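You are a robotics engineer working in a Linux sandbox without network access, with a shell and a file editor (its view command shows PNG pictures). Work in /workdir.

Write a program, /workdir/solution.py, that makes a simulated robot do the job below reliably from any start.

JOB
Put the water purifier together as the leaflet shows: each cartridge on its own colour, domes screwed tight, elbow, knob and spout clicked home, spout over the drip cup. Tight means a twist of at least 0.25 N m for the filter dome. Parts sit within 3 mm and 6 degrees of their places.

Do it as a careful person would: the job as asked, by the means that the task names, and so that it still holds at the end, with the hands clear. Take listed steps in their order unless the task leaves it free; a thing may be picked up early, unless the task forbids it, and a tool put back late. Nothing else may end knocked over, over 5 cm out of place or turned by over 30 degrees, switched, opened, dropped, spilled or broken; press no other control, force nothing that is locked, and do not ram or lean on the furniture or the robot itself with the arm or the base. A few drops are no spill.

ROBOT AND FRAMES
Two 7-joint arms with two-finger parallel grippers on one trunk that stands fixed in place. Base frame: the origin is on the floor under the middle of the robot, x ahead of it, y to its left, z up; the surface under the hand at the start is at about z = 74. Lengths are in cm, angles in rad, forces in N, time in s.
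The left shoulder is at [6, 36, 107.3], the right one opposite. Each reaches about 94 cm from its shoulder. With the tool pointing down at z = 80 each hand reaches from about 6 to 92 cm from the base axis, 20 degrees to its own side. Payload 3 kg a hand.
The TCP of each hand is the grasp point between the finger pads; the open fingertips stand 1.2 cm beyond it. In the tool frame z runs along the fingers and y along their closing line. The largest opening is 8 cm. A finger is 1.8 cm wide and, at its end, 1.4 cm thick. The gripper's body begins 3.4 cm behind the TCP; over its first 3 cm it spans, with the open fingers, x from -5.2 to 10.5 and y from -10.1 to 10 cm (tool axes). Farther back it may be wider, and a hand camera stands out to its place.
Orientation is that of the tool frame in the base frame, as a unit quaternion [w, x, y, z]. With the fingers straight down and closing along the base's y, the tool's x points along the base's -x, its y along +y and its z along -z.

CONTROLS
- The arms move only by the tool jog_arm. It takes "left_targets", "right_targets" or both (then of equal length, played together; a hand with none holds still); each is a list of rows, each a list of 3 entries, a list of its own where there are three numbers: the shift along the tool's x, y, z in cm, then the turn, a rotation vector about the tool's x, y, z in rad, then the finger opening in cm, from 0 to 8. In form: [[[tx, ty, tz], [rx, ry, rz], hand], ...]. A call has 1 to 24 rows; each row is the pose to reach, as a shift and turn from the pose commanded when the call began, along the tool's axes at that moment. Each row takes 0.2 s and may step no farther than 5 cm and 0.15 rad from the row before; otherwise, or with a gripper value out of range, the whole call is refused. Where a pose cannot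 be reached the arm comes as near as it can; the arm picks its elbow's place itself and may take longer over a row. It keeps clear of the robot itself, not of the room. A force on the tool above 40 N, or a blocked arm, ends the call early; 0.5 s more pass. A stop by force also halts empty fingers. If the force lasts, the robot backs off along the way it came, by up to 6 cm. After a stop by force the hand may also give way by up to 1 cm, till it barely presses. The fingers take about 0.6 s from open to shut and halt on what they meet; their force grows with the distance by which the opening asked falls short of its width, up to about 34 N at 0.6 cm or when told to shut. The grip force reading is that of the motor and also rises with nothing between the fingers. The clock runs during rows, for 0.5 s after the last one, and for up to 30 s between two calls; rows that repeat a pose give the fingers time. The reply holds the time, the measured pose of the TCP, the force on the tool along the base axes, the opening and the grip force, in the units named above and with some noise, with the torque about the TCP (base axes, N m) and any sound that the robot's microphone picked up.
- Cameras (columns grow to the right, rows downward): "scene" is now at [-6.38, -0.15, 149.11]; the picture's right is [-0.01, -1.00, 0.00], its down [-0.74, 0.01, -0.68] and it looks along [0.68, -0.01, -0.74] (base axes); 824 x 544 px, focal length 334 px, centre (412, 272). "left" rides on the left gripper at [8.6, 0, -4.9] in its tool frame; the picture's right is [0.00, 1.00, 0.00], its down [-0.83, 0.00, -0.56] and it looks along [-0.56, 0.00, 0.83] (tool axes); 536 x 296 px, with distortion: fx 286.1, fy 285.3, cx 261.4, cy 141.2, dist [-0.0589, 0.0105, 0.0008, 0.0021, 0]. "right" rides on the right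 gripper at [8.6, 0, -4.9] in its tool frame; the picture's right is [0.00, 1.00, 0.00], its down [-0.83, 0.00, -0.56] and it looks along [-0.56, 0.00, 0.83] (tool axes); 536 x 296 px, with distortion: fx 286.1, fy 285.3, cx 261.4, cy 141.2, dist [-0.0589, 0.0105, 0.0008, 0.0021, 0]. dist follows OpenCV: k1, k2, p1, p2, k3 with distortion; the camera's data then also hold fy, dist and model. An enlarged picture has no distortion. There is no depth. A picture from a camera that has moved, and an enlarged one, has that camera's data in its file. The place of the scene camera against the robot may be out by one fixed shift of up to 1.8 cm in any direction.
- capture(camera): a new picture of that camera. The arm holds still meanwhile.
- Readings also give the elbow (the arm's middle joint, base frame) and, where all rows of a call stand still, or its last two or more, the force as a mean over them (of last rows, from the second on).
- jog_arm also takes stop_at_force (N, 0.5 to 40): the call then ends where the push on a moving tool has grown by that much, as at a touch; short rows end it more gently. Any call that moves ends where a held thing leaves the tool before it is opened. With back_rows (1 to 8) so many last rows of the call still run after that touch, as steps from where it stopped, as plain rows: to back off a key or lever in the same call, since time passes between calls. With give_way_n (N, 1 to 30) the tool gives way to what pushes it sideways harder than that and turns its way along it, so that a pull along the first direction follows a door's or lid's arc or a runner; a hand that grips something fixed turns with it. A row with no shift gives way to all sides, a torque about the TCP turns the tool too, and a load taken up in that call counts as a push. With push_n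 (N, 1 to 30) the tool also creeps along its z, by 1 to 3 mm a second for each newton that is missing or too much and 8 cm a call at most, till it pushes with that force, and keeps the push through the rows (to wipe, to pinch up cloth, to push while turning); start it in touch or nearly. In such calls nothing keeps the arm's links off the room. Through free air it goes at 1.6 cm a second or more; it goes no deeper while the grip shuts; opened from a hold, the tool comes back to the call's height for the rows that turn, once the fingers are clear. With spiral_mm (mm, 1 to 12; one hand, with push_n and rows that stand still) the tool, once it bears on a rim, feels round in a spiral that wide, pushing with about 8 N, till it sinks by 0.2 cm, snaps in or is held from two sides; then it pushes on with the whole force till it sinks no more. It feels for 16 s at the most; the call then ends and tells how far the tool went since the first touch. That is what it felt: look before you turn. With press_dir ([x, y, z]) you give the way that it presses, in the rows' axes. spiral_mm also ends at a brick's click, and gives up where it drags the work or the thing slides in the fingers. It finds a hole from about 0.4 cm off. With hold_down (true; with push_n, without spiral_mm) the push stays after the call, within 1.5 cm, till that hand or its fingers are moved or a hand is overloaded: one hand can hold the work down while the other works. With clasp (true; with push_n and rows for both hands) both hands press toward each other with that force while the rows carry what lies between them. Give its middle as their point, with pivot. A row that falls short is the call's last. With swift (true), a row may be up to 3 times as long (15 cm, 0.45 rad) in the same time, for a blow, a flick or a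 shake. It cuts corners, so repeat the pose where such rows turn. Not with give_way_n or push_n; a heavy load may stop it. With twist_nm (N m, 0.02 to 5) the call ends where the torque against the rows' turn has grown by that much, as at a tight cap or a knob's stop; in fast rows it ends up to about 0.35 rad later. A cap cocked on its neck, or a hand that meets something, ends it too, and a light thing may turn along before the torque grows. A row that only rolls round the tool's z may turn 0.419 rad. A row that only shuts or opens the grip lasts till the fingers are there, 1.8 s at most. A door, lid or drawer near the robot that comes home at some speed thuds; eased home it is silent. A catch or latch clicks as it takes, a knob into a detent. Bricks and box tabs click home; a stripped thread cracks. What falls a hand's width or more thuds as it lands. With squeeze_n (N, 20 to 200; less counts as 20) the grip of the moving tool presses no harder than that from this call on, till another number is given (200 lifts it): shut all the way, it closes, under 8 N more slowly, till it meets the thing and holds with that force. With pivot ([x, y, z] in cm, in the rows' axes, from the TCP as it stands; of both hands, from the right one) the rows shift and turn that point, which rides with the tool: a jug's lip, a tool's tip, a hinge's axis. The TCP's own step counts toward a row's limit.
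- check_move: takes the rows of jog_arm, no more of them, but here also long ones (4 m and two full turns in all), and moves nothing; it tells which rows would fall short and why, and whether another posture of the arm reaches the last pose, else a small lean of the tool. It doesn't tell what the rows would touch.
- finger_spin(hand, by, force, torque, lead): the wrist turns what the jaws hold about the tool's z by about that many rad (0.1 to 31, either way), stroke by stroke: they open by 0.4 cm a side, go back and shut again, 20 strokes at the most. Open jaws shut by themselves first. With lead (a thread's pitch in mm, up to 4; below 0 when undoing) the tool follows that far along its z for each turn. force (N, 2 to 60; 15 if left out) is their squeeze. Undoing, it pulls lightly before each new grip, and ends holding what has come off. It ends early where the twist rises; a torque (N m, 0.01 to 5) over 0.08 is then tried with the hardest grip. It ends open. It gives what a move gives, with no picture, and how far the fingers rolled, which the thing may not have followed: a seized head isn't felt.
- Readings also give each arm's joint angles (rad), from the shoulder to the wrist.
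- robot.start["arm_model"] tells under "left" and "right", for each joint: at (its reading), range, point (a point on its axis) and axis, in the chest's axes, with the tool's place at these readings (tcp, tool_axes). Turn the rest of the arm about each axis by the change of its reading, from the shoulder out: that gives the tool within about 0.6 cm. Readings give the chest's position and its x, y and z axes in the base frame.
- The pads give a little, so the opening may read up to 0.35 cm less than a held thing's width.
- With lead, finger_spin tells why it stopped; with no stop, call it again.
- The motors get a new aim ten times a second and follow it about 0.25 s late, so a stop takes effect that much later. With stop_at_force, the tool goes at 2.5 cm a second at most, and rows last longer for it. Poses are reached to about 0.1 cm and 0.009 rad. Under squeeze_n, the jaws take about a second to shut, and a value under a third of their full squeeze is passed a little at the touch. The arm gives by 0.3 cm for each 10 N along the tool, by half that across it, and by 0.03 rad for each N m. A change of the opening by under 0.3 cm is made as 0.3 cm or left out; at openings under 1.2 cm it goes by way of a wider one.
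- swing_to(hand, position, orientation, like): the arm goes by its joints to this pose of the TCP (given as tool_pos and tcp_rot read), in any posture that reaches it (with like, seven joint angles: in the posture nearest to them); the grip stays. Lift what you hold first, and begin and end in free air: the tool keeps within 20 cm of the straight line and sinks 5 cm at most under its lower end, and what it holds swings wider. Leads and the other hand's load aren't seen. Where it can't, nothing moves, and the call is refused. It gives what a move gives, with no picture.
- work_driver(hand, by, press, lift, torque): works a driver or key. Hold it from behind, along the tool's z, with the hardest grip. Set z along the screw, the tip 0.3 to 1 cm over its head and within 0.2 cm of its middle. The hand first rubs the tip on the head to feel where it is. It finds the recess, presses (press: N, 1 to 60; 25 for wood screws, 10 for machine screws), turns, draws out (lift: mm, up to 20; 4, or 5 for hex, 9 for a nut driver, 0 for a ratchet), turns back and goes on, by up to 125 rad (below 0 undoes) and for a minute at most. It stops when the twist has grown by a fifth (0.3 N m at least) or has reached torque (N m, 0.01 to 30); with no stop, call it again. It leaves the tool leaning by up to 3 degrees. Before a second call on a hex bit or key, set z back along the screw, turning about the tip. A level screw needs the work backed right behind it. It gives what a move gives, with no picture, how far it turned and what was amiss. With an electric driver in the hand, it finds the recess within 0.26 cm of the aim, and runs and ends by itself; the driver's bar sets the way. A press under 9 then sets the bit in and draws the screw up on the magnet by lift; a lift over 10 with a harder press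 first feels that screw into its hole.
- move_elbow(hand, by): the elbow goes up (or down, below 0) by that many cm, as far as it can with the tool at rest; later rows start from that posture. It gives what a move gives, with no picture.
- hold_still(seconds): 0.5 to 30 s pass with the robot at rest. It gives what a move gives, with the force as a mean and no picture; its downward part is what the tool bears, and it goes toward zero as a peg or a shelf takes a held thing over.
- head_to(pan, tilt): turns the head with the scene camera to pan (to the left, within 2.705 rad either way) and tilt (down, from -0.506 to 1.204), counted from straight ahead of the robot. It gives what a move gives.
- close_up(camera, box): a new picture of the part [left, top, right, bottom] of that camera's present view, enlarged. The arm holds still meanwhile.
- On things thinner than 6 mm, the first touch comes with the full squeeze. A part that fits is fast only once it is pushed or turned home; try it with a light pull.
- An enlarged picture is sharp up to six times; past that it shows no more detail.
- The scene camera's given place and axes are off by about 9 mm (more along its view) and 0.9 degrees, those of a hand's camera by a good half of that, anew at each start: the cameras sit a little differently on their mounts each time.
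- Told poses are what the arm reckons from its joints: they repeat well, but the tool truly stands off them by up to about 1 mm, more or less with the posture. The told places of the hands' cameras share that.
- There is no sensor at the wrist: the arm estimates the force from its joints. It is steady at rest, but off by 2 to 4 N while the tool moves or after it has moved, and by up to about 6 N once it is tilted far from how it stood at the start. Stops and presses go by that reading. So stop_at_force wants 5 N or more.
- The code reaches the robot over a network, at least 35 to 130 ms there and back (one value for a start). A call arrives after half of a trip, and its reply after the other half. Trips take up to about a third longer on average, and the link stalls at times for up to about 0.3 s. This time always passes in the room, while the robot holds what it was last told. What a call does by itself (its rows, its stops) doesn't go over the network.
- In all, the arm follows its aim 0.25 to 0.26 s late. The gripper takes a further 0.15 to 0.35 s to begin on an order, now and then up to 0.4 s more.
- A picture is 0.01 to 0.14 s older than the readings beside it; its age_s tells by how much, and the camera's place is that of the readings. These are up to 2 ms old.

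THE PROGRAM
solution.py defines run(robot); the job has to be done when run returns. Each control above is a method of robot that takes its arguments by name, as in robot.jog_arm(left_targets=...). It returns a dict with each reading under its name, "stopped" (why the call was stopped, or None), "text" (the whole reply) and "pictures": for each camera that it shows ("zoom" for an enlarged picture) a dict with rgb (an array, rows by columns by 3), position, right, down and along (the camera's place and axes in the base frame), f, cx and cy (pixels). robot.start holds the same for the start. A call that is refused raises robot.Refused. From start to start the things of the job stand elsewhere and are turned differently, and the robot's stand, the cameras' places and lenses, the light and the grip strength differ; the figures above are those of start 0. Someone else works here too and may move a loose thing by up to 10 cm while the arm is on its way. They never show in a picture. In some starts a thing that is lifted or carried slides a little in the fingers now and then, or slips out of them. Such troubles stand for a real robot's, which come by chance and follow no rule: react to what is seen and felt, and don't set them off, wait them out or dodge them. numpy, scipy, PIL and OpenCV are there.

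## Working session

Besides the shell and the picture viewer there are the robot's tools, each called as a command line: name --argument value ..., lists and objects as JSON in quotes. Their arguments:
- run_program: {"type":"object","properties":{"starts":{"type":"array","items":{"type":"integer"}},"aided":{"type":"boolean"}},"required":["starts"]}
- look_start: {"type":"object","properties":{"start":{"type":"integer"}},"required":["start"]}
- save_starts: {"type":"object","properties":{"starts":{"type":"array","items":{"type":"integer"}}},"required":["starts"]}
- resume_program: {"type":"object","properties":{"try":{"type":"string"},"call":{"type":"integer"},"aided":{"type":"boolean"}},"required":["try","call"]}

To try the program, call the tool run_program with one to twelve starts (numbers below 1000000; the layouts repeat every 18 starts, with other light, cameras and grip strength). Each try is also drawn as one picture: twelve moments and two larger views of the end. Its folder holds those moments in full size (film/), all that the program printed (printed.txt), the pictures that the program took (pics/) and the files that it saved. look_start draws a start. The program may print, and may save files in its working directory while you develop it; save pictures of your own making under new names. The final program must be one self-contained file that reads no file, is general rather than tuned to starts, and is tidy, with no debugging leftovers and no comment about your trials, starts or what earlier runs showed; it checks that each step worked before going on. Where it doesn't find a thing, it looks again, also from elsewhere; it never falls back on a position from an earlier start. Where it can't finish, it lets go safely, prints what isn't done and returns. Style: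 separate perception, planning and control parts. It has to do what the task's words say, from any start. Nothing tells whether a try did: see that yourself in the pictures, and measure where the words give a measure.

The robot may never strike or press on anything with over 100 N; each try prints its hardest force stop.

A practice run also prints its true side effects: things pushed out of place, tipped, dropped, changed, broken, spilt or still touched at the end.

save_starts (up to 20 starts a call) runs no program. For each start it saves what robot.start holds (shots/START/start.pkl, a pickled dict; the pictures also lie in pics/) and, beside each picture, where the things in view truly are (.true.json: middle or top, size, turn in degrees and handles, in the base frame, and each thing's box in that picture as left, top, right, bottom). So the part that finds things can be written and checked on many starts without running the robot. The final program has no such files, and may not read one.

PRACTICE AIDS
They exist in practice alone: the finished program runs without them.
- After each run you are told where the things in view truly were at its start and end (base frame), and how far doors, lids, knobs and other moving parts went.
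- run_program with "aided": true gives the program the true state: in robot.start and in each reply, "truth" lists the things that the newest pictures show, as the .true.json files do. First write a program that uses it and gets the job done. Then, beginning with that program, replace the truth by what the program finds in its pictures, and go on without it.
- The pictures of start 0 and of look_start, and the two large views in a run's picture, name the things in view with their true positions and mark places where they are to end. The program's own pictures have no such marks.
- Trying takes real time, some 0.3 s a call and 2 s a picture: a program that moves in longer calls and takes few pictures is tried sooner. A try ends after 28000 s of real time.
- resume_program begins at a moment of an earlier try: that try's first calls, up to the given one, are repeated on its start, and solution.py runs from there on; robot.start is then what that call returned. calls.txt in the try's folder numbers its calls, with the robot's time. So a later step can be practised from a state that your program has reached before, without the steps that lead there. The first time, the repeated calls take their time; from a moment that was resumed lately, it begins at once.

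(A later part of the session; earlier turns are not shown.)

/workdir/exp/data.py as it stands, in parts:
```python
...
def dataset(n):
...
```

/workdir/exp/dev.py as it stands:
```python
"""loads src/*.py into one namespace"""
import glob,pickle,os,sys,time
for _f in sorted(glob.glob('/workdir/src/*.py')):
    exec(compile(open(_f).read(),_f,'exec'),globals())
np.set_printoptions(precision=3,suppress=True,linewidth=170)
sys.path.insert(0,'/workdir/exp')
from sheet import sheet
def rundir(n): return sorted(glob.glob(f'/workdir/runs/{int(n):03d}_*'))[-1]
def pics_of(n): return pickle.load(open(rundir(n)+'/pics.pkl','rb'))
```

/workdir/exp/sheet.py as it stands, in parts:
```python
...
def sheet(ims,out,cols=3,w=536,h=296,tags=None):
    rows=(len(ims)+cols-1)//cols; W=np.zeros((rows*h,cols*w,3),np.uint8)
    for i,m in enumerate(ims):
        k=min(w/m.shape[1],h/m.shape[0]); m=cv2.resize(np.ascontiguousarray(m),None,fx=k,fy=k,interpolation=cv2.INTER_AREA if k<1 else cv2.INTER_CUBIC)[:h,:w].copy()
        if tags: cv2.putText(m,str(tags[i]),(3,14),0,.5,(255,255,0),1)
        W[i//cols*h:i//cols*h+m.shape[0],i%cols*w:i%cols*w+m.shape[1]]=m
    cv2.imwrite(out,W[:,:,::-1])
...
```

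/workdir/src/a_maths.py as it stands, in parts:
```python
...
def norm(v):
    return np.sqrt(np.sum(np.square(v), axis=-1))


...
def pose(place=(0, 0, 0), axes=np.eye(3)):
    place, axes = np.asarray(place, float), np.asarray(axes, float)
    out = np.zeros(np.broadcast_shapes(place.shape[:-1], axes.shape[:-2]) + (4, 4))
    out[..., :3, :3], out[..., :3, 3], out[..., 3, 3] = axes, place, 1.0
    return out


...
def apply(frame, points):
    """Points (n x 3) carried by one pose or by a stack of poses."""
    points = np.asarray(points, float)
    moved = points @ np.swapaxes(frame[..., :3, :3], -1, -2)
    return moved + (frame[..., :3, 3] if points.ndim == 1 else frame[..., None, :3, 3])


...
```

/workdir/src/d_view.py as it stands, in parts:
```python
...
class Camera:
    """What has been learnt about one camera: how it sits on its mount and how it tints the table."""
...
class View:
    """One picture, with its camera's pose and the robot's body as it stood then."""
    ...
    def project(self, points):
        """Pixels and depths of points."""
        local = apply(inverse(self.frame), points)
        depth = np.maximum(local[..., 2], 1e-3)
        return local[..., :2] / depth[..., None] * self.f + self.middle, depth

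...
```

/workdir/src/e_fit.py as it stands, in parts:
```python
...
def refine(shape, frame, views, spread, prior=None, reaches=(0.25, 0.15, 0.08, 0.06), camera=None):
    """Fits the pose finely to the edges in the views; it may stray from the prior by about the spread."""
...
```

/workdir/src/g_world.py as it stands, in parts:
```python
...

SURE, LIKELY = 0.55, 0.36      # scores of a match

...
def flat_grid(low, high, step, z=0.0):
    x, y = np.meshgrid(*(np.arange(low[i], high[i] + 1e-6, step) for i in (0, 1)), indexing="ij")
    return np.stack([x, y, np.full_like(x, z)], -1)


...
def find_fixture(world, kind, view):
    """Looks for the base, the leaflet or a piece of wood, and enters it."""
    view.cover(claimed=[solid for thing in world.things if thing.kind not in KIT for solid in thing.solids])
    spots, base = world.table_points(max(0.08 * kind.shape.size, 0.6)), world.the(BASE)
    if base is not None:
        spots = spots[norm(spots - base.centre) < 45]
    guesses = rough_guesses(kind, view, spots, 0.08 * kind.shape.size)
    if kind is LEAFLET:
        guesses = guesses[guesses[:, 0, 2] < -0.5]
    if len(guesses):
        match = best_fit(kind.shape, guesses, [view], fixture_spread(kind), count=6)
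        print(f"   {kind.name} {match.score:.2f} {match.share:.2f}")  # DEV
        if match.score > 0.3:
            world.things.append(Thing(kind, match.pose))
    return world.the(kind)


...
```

View /workdir/pics/s.png

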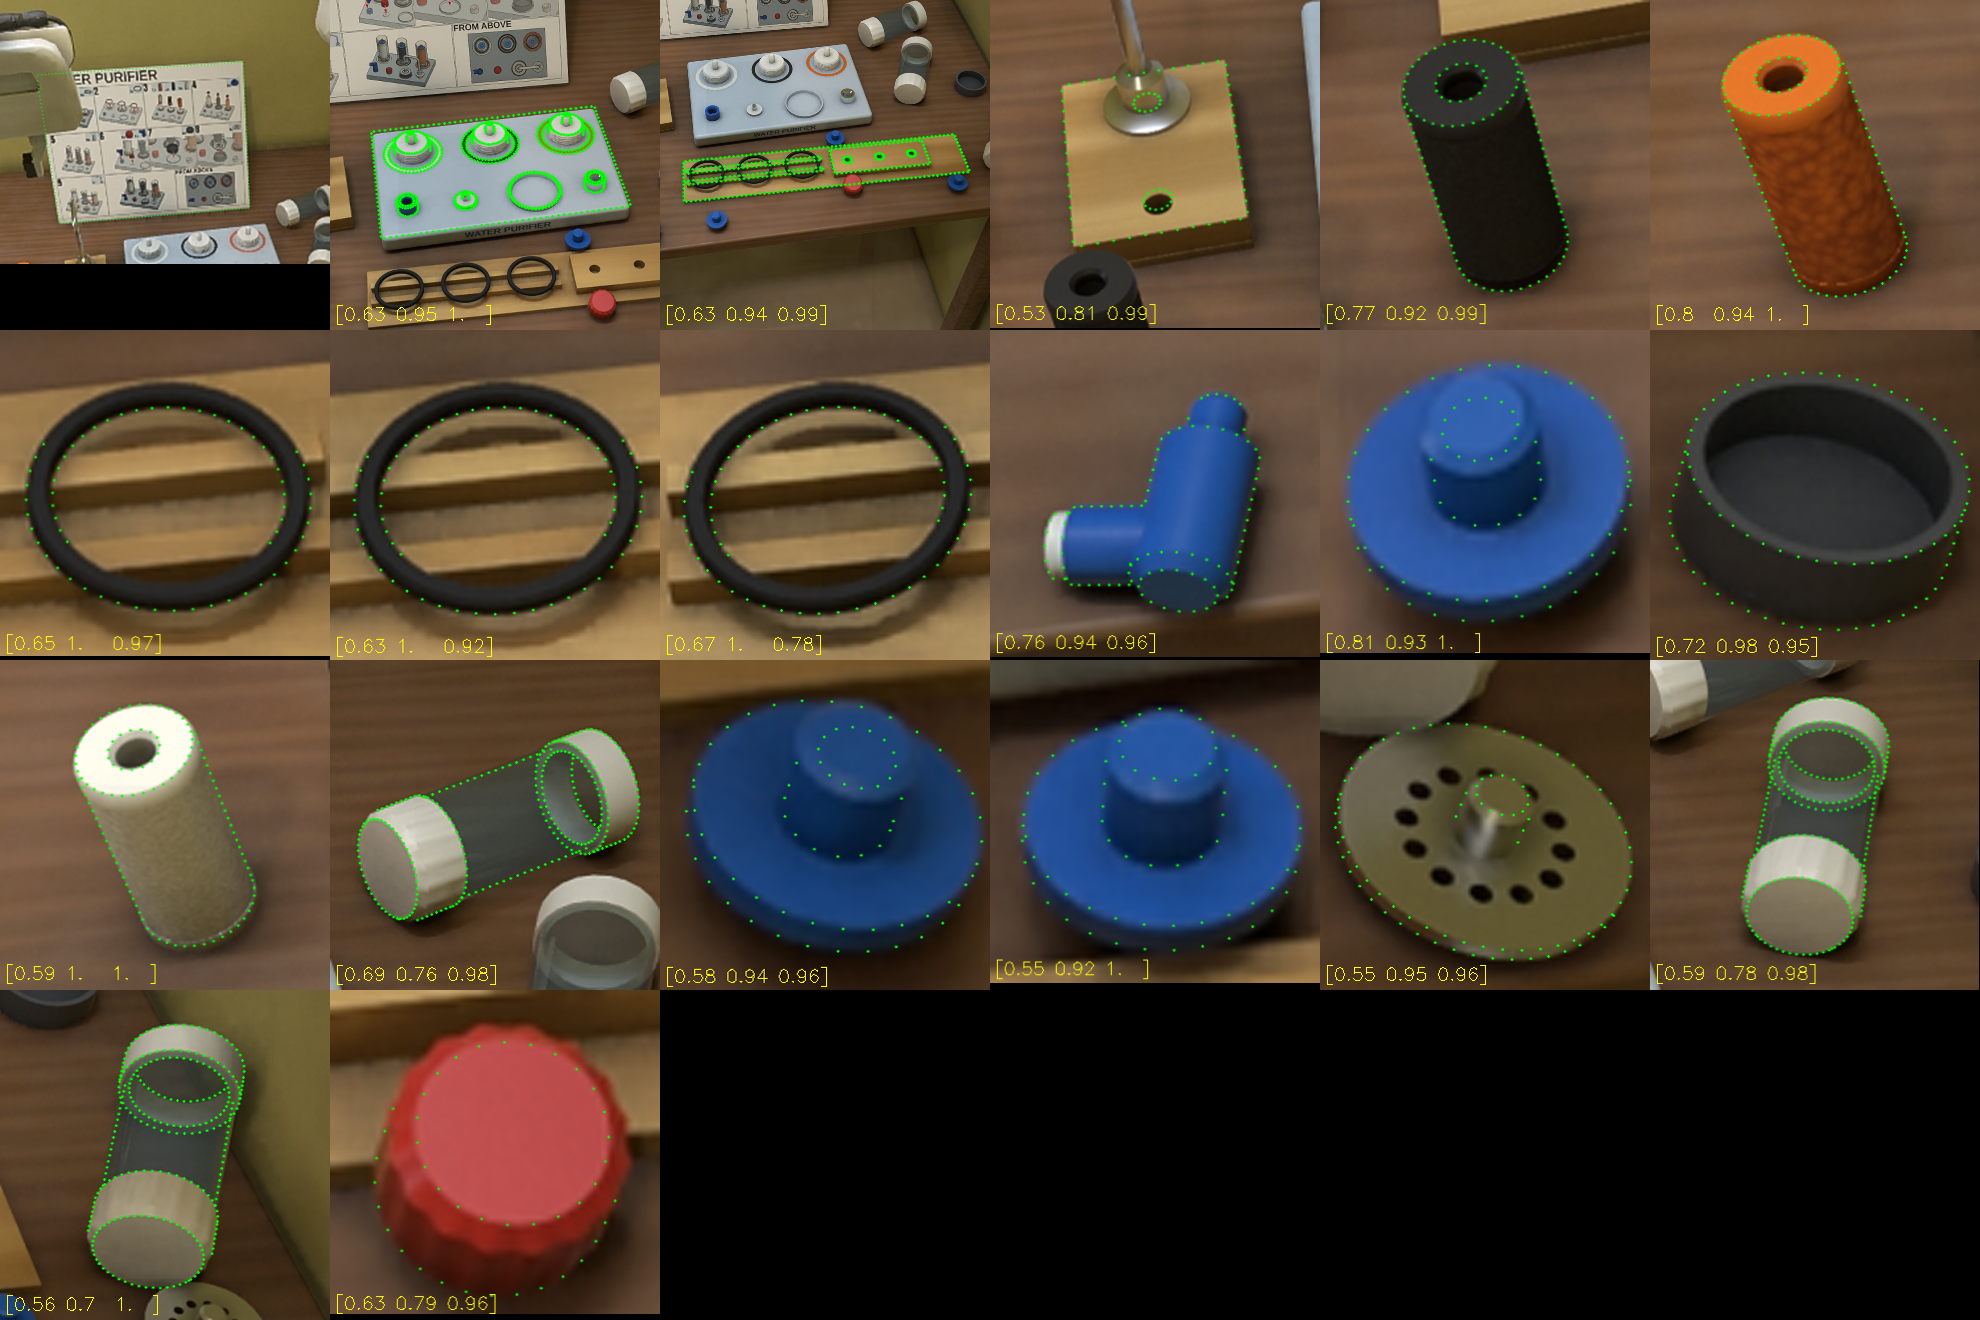

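View /workdir/start0/pics/000_scene.png

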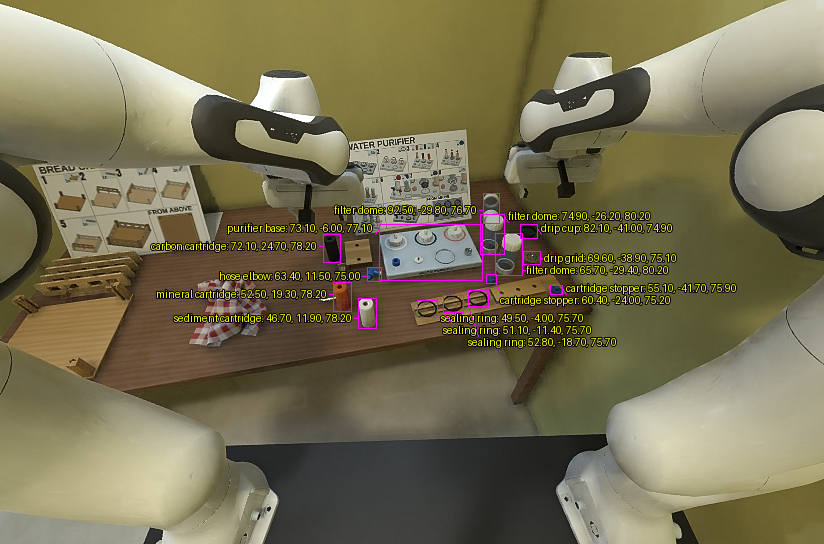

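```bash
cd /workdir/exp; export OMP_NUM_THREADS=1 OPENBLAS_NUM_THREADS=1; sed -i 's/^SURE, LIKELY = 0.55, 0.36 /SURE, LIKELY = 0.5, 0.28 /; s/if match.score > 0.3:/if match.score > 0.22:/' ../src/g_world.py; (python3 v6.py "range(0,18,2)" /workdir/pics/a.png > /tmp/a.txt 2>&1 &) ; python3 v6.py "range(1,18,2)" /workdir/pics/b.png > /tmp/b.txt 2>&1; sleep 15; cat /tmp/a.txt /tmp/b.txt
```

```text
0 t 4+12 base 2.7 [0.26, 0.46, 0.53, 0.48] tab 10.1 [ 39.25 -58.5  108.    70.25] missing ['stopper', 'spout'] [('spout', 99), ('stopper', np.float64(18.6))]
2 t 4+11 base 2.0 [0.34, 0.43, 0.5, 0.41] tab -4.6 [ 39.5  -53.25 108.    75.75] missing [] [('drip grid', np.float64(1.4))]
4 t 4+11 base 3.0 [0.24, 0.45, 0.57, 0.5] tab -6.4 [ 37.25 -57.5  106.25  71.25] missing ['spout'] [('drip grid', np.float64(2.2))]
6 t 4+11 base 2.1 [0.32, 0.52, 0.72, 0.44] tab -8.9 [ 36.25 -57.   105.25  71.75] missing ['spout'] []
8 t 3+10 base 0.6 [0.3, 0.44, 0.47, 0.51] tab 14.0 [ 42.25 -53.75 111.75  75.  ] missing ['drip grid', 'spout'] [('stopper', np.float64(1.0)), ('drip grid', 99)]
10 t 4+11 base 0.8 [0.32, 0.47, 0.72, 0.5] tab 0.9 [ 27.25 -57.75  96.    71.  ] missing ['spout'] []
12 t 4+10 base 1.6 [0.32, 0.51, 0.67, 0.5] tab 13.3 [ 30.5  -57.5   99.5   74.25] missing ['spout'] []
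14 t 4+12 base 2.4 [0.32, 0.46, 0.7, 0.3] tab -8.7 [ 32.   -55.25 101.25  74.  ] missing ['drip cup', 'spout'] [('drip cup', 99), ('drip grid', np.float64(2.1)), ('spout', 99)]
16 t 4+11 base 1.5 [0.33, 0.45, 0.54, 0.5] tab 3.7 [ 37.25 -60.25 106.25  68.75] missing ['spout'] []
1 t 5+12 base 1.1 [0.33, 0.47, 0.58, 0.48] tab -12.6 [ 27.25 -61.25  96.5   67.5 ] missing ['stopper', 'drip grid', 'spout'] [('drip cup', np.float64(42.4)), ('spout', 99)]
3 t 4+10 base 1.9 [0.33, 0.49, 0.74, 0.44] tab 8.9 [ 27.25 -57.    96.    72.  ] missing ['spout'] []
5 t 4+11 base 2.1 [0.25, 0.48, 0.66, 0.5] tab 1.6 [ 27.5  -63.25  96.25  65.5 ] missing [] [('stopper', np.float64(0.8)), ('drip grid', np.float64(1.6))]
7 t 4+11 base 0.9 [0.34, 0.49, 0.74, 0.44] tab -8.0 [ 32.5  -55.25 102.    74.  ] missing ['spout'] [('drip grid', np.float64(16.4))]
9 t 3+11 base 1.9 [0.26, 0.45, 0.71, 0.43] tab 12.6 [ 36.5  -55.   105.75  74.75] missing ['stopper'] [('stopper', np.float64(35.5)), ('drip grid', np.float64(1.5))]
11 t 3+11 base 1.0 [0.25, 0.49, 0.46, 0.37] tab -7.1 [ 46.   -52.25 114.25  77.  ] missing ['spout'] []
13 t 4+11 base 2.1 [0.32, 0.46, 0.66, 0.48] tab -15.1 [ 29.   -59.25  98.25  69.5 ] missing ['hose elbow', 'spout'] [('stopper', np.float64(1.0)), ('hose elbow', 99), ('spout', 99), ('drip grid', np.float64(30.5))]
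15 t 4+12 base 2.9 [0.32, 0.46, 0.72, 0.42] tab -4.1 [ 28.5  -60.25  98.    68.25] missing ['stopper', 'stopper', 'spout'] [('stopper', np.float64(20.3)), ('drip grid', np.float64(33.2)), ('spout', 99)]
17 t 3+10 base 0.9 [0.35, 0.43, 0.48, 0.44] tab -1.4 [ 41.   -60.25 109.5   68.5 ] missing ['filter dome', 'filter dome', 'spout'] [('filter dome', np.float64(13.6)), ('filter dome', np.float64(10.5))]
```

View /workdir/pics/a.png

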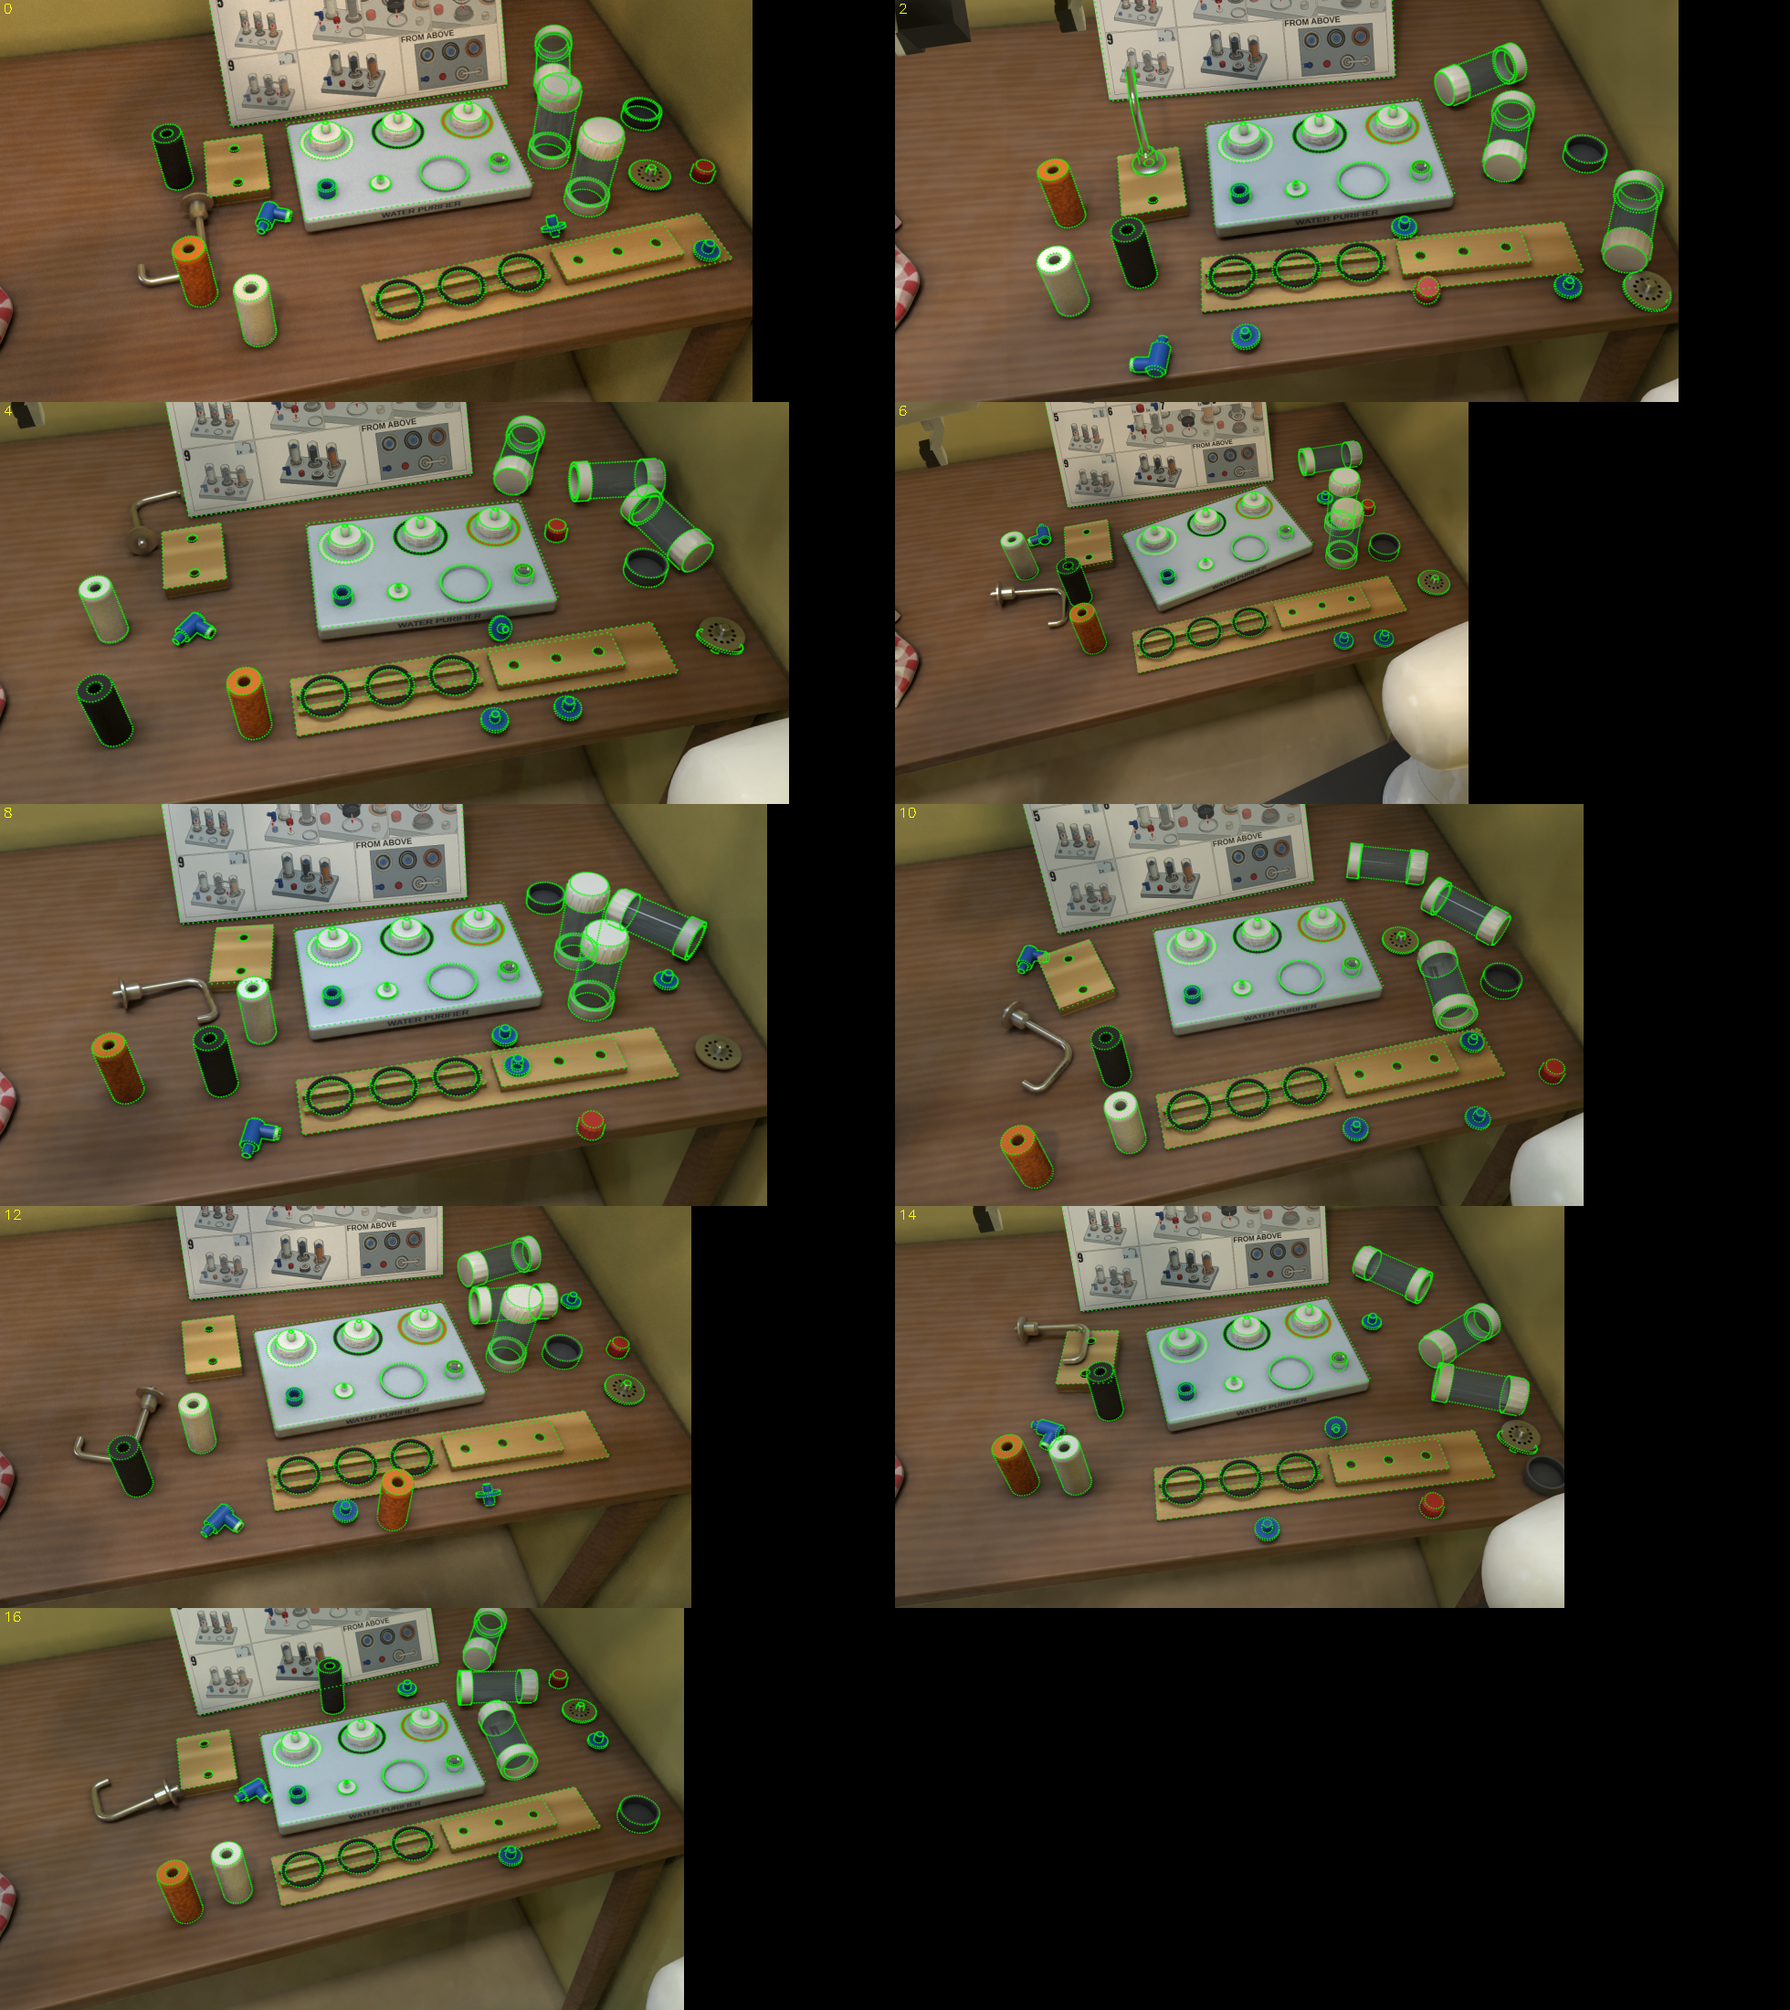

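View /workdir/pics/b.png

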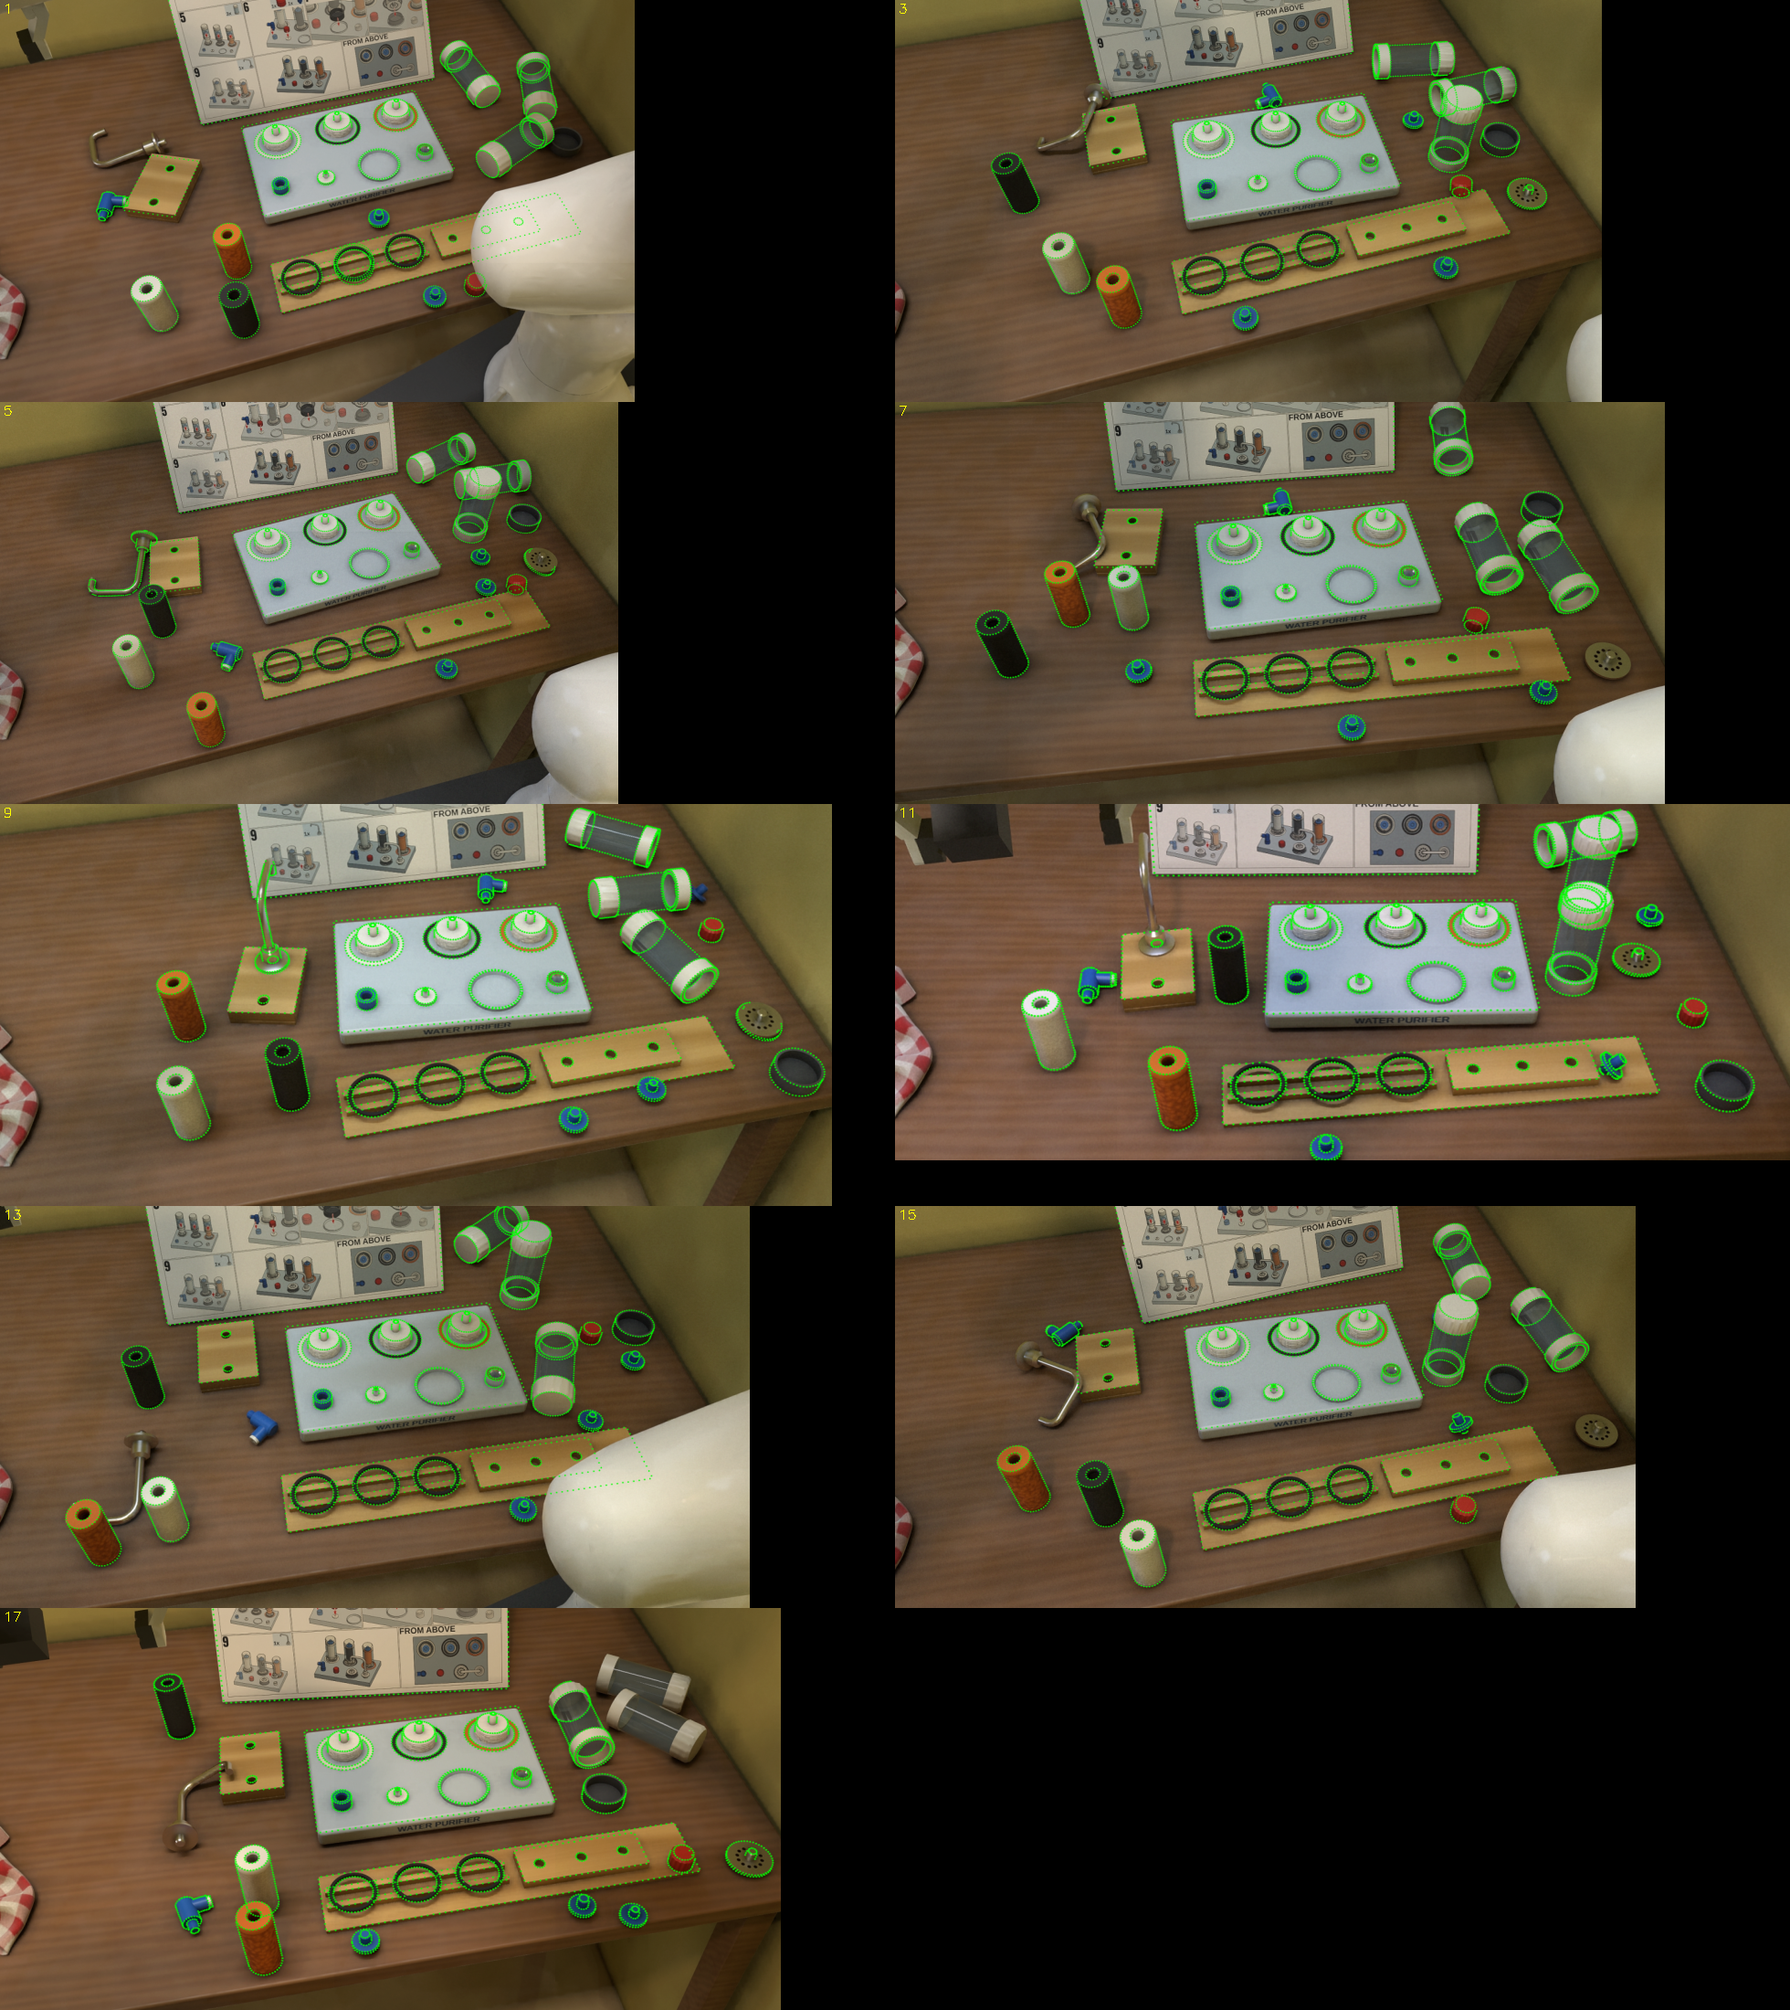

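```bash
cd /workdir/exp; for n in 13 17 7 8 14 4; do echo == $n; grep -E "elbow|grid|spout|dome|cup" /tmp/log$n.txt | tail -n 11| tr -s ' ' | tr '\n' ';'; echo; done; python3 - <<'E'
import json,glob
from data import *
for n in range(18):
    T=dataset(n)[3]
    for t in T:
        if t['name']=='curved spout': print(n,{k:v for k,v in t.items() if k not in('name','box')})
E
```

```text
== 13
 drip grid 0.33 1.00 [ 56.5 -58.3 75.2]; spout 0.12 1.00 [ 63.8 -14.5 77.5]; filter dome 0.46 1.00 [ 40.5 -53.1 76.8]; filter dome 0.42 1.00 [ 57.2 -58.5 80.2]; filter dome 0.46 0.82 [ 69.8 -60.8 76.8]; hose elbow 0.15 0.07 [ 68.6 -66.4 75. ]; drip grid 0.30 1.00 [ 49.5 -44.7 78. ]; spout 0.24 0.62 [ 38.7 -44.6 78.2]; hose elbow 0.16 0.07 [ 68.1 -66.1 74.9]; drip grid 0.35 1.00 [ 50. -44.8 78.3]; spout 0.25 0.62 [ 38.7 -44.6 78.2];
== 17
 drip cup 0.57 1.00 [ 59.8 -42.7 74.9]; drip grid 0.51 1.00 [ 45.5 -55.7 75.1]; spout 0.13 1.00 [ 68.7 -50.7 75.4]; filter dome 0.32 1.00 [ 71.8 -43.6 76.8]; filter dome 0.32 1.00 [ 71.8 -43.6 76.8]; filter dome 0.32 1.00 [ 71.7 -43.6 76.8]; spout 0.13 1.00 [ 68.6 -50.4 75.4]; filter dome 0.32 1.00 [ 71.7 -43.6 76.8]; filter dome 0.27 1.00 [ 68.7 -53.6 76.8]; filter dome 0.28 1.00 [ 68.7 -53.6 76.8]; spout 0.12 1.00 [ 73.7 -55.4 75.4];
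== 7
 filter dome 0.37 1.00 [ 53.6 -45.9 76.8]; filter dome 0.38 1.00 [ 77.2 -50.4 76.8]; filter dome 0.37 1.00 [ 48.4 -53.4 76.8]; hose elbow 0.39 0.93 [ 71.4 -21.2 75. ]; drip cup 0.45 1.00 [ 60.3 -58. 74.9]; drip grid 0.42 1.00 [ 48.3 -46. 75.2]; spout 0.17 0.70 [ 81.2 -12.6 75.4]; filter dome 0.37 0.99 [ 48.3 -53.4 76.8]; filter dome 0.37 1.00 [ 77.2 -50.4 76.8]; filter dome 0.36 0.65 [ 53.6 -45.9 76.8]; spout 0.17 0.68 [ 78.7 -29.5 75.4];
== 8
 drip grid 0.40 1.00 [ 67.9 -19.5 75.2]; spout 0.13 0.99 [65.4 35.6 75.4]; filter dome 0.44 1.00 [ 68.6 -19.4 80.2]; filter dome 0.43 0.70 [ 78. -18.3 80.2]; filter dome 0.32 0.88 [ 82.2 -29.2 76.8]; drip cup 0.45 0.90 [ 89.5 -15. 74.9]; drip grid 0.34 1.00 [77.6 -4.3 78.3]; spout 0.14 0.99 [65.4 35.6 75.4]; filter dome 0.32 0.88 [ 82.2 -29.2 76.8]; drip grid 0.26 1.00 [77.3 -5.3 78. ]; spout 0.18 0.99 [65.5 35.6 75.4];
== 14
 spout 0.16 0.96 [68.9 3.5 77.5]; filter dome 0.44 1.00 [ 54.7 -55.2 76.8]; filter dome 0.34 0.88 [ 44. -52.7 76.8]; filter dome 0.34 0.88 [ 43.9 -52.7 76.8]; hose elbow 0.45 0.78 [55.8 8.2 75. ]; drip cup 0.13 1.00 [ 85. -64.8 76.7]; spout 0.18 0.70 [81.9 -8.7 75.4]; filter dome 0.34 0.88 [ 43.9 -52.7 76.8]; filter dome 0.31 1.00 [ 71.6 -51.6 76.8]; drip cup 0.13 1.00 [ 85. -64.8 76.7]; spout 0.17 0.69 [82.4 -7.4 75.4];
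== 4
 spout 0.16 0.82 [ 57.8 -61.9 75.4]; filter dome 0.46 1.00 [ 79. -47.5 76.8]; filter dome 0.35 1.00 [ 58.1 -60. 76.8]; filter dome 0.35 1.00 [ 58.1 -60. 76.8]; hose elbow 0.43 1.00 [61.2 3.5 75. ]; drip grid 0.35 1.00 [ 39.5 -56.5 75.2]; spout 0.16 0.82 [ 57.8 -61.9 75.4]; filter dome 0.35 1.00 [ 58.1 -59.9 76.8]; filter dome 0.35 0.88 [ 69.5 -58.5 76.8]; drip grid 0.38 1.00 [ 39.5 -56.5 75.2]; spout 0.19 0.85 [78.2 -4.4 75.4];
0 {'centre': [60.4, 23.1, 75.3], 'size': [10.3, 4.2, 12.3], 'yaw': -78.0, 'tilt': 99, 'foot_top_z': [72.3, 78.4]}
1 {'centre': [71.6, -2.4, 75.3], 'size': [10.3, 4.2, 12.3], 'yaw': 173.0, 'tilt': 99, 'foot_top_z': [72.3, 78.4]}
13 {'centre': [48.7, 5.0, 75.3], 'size': [10.3, 4.2, 12.3], 'yaw': -108.0, 'tilt': 99, 'foot_top_z': [72.3, 78.4]}
14 {'centre': [72.6, 5.3, 76.4], 'size': [10.3, 4.2, 12.3], 'yaw': -18.0, 'tilt': 86, 'foot_top_z': [73.9, 79.0]}
15 {'centre': [64.7, 9.0, 75.6], 'size': [10.3, 4.2, 12.3], 'yaw': -44.0, 'tilt': 83, 'foot_top_z': [71.2, 80.1]}
```

```bash
cd /workdir/exp; export OMP_NUM_THREADS=1 OPENBLAS_NUM_THREADS=1; python3 - <<'E'
from data import *
P=pics_of(5); 
for i,p in enumerate(P):
    if i>=43: print(i,p['cam'],p['tag'],end='; ')
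ims=[p['rgb'] for p in P[43:]]
sheet(ims,'/workdir/pics/s.png',5,390,215,list(range(43,len(P))))
E
```

```text
43 right stopper; 44 right stopper; 45 right ring; 46 right ring; 47 right knob; 48 right knob; 49 right dome; 50 right dome; 51 right cup; 52 right cup; 53 right grid; 54 right grid; 55 left elbow; 56 left elbow; 57 left elbow; 58 left white; 59 left white; 60 left white; 61 left black; 62 left black; 63 left black; 64 left spout; 65 left spout; 
```

```bash
cd /workdir/exp; export OMP_NUM_THREADS=1 OPENBLAS_NUM_THREADS=1; cat > /tmp/g.py <<'E'
from data import *
P=pics_of(5); T=dataset(2)[3]; t=[t for t in T if t['name']=='drip grid'][0]; print(t)
ims=[]
for i in (53,54):
    v=View(P[i],Camera()); F=pose(t['centre'][:2]+[74])
    F=refine(GRID.shape,F,[v],[.5,.5,0.01,0,0,0],reaches=(.8,.5,.25,.15,.08))
    g=flat_grid((-3.2,-3.2),(3.2,3.2),.0125,.9); uv=v.project(apply(F,g.reshape(-1,3)))[0].reshape(g.shape[:2]+(2,)).astype(np.float32)
    m=cv2.remap(v.rgb,uv[...,0],uv[...,1],cv2.INTER_CUBIC); ims.append(m)
    d=(m.sum(-1)<.45*np.median(m[150:350,150:350].sum(-1))).astype(np.uint8); n,l,s,c=cv2.connectedComponentsWithStats(d)
    for k in range(1,n):
        if 300<s[k,4]<4000: q=c[k]*.0125-3.2; print('%.2f %.0f r%.2f'%(norm(q),np.degrees(np.arctan2(*q)),np.sqrt(s[k,4]/np.pi)*.0125),end='; ')
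    print()
sheet(ims,'/workdir/pics/s.png',2,400,400)
E
PYTHONPATH=. python3 /tmp/g.py
```

```text
Traceback (most recent call last):
  File "/tmp/g.py", line 1, in <module>
    from data import *
  File "/workdir/exp/data.py", line 1, in <module>
    from dev import *
  File "/workdir/exp/dev.py", line 4, in <module>
    exec(compile(open(_f).read(),_f,'exec'),globals())
    ~~~~^^^^^^^^^^^^^^^^^^^^^^^^^^^^^^^^^^^^^^^^^^^^^^
  File "/workdir/src/a_maths.py", line 4, in <module>
    import cv2
ModuleNotFoundError: No module named 'cv2'
```

```bash
cd /workdir/exp; export OMP_NUM_THREADS=1 OPENBLAS_NUM_THREADS=1; cp /tmp/g.py g1.py; python3 g1.py
```

```text
{'name': 'drip grid', 'centre': [38.5, -50.4, 75.1], 'size': [5.4, 5.4, 2.2], 'yaw': -1.0, 'tilt': 0, 'foot_top_z': [74.0, 76.1]}
4.06 134 r0.40; 2.76 -152 r0.13; 2.89 148 r0.13; 2.91 131 r0.14; 1.46 178 r0.22; 1.45 -152 r0.22; 1.49 148 r0.22; 1.43 -121 r0.23; 1.50 118 r0.22; 1.43 -90 r0.22; 1.51 89 r0.23; 1.45 -60 r0.23; 1.51 60 r0.22; 1.46 -29 r0.22; 1.50 30 r0.22; 1.48 1 r0.22; 2.97 -26 r0.36; 4.23 -45 r0.26; 3.03 21 r0.26; 
1.46 -178 r0.22; 1.49 -148 r0.22; 1.43 151 r0.22; 2.74 108 r0.13; 1.53 -120 r0.20; 1.42 120 r0.22; 1.42 89 r0.22; 2.76 70 r0.14; 1.43 58 r0.22; 1.57 -59 r0.18; 1.52 -32 r0.22; 1.46 27 r0.22; 1.49 -3 r0.22; 3.15 -44 r0.25; 3.34 -51 r0.13; 3.66 -51 r0.13; 
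```

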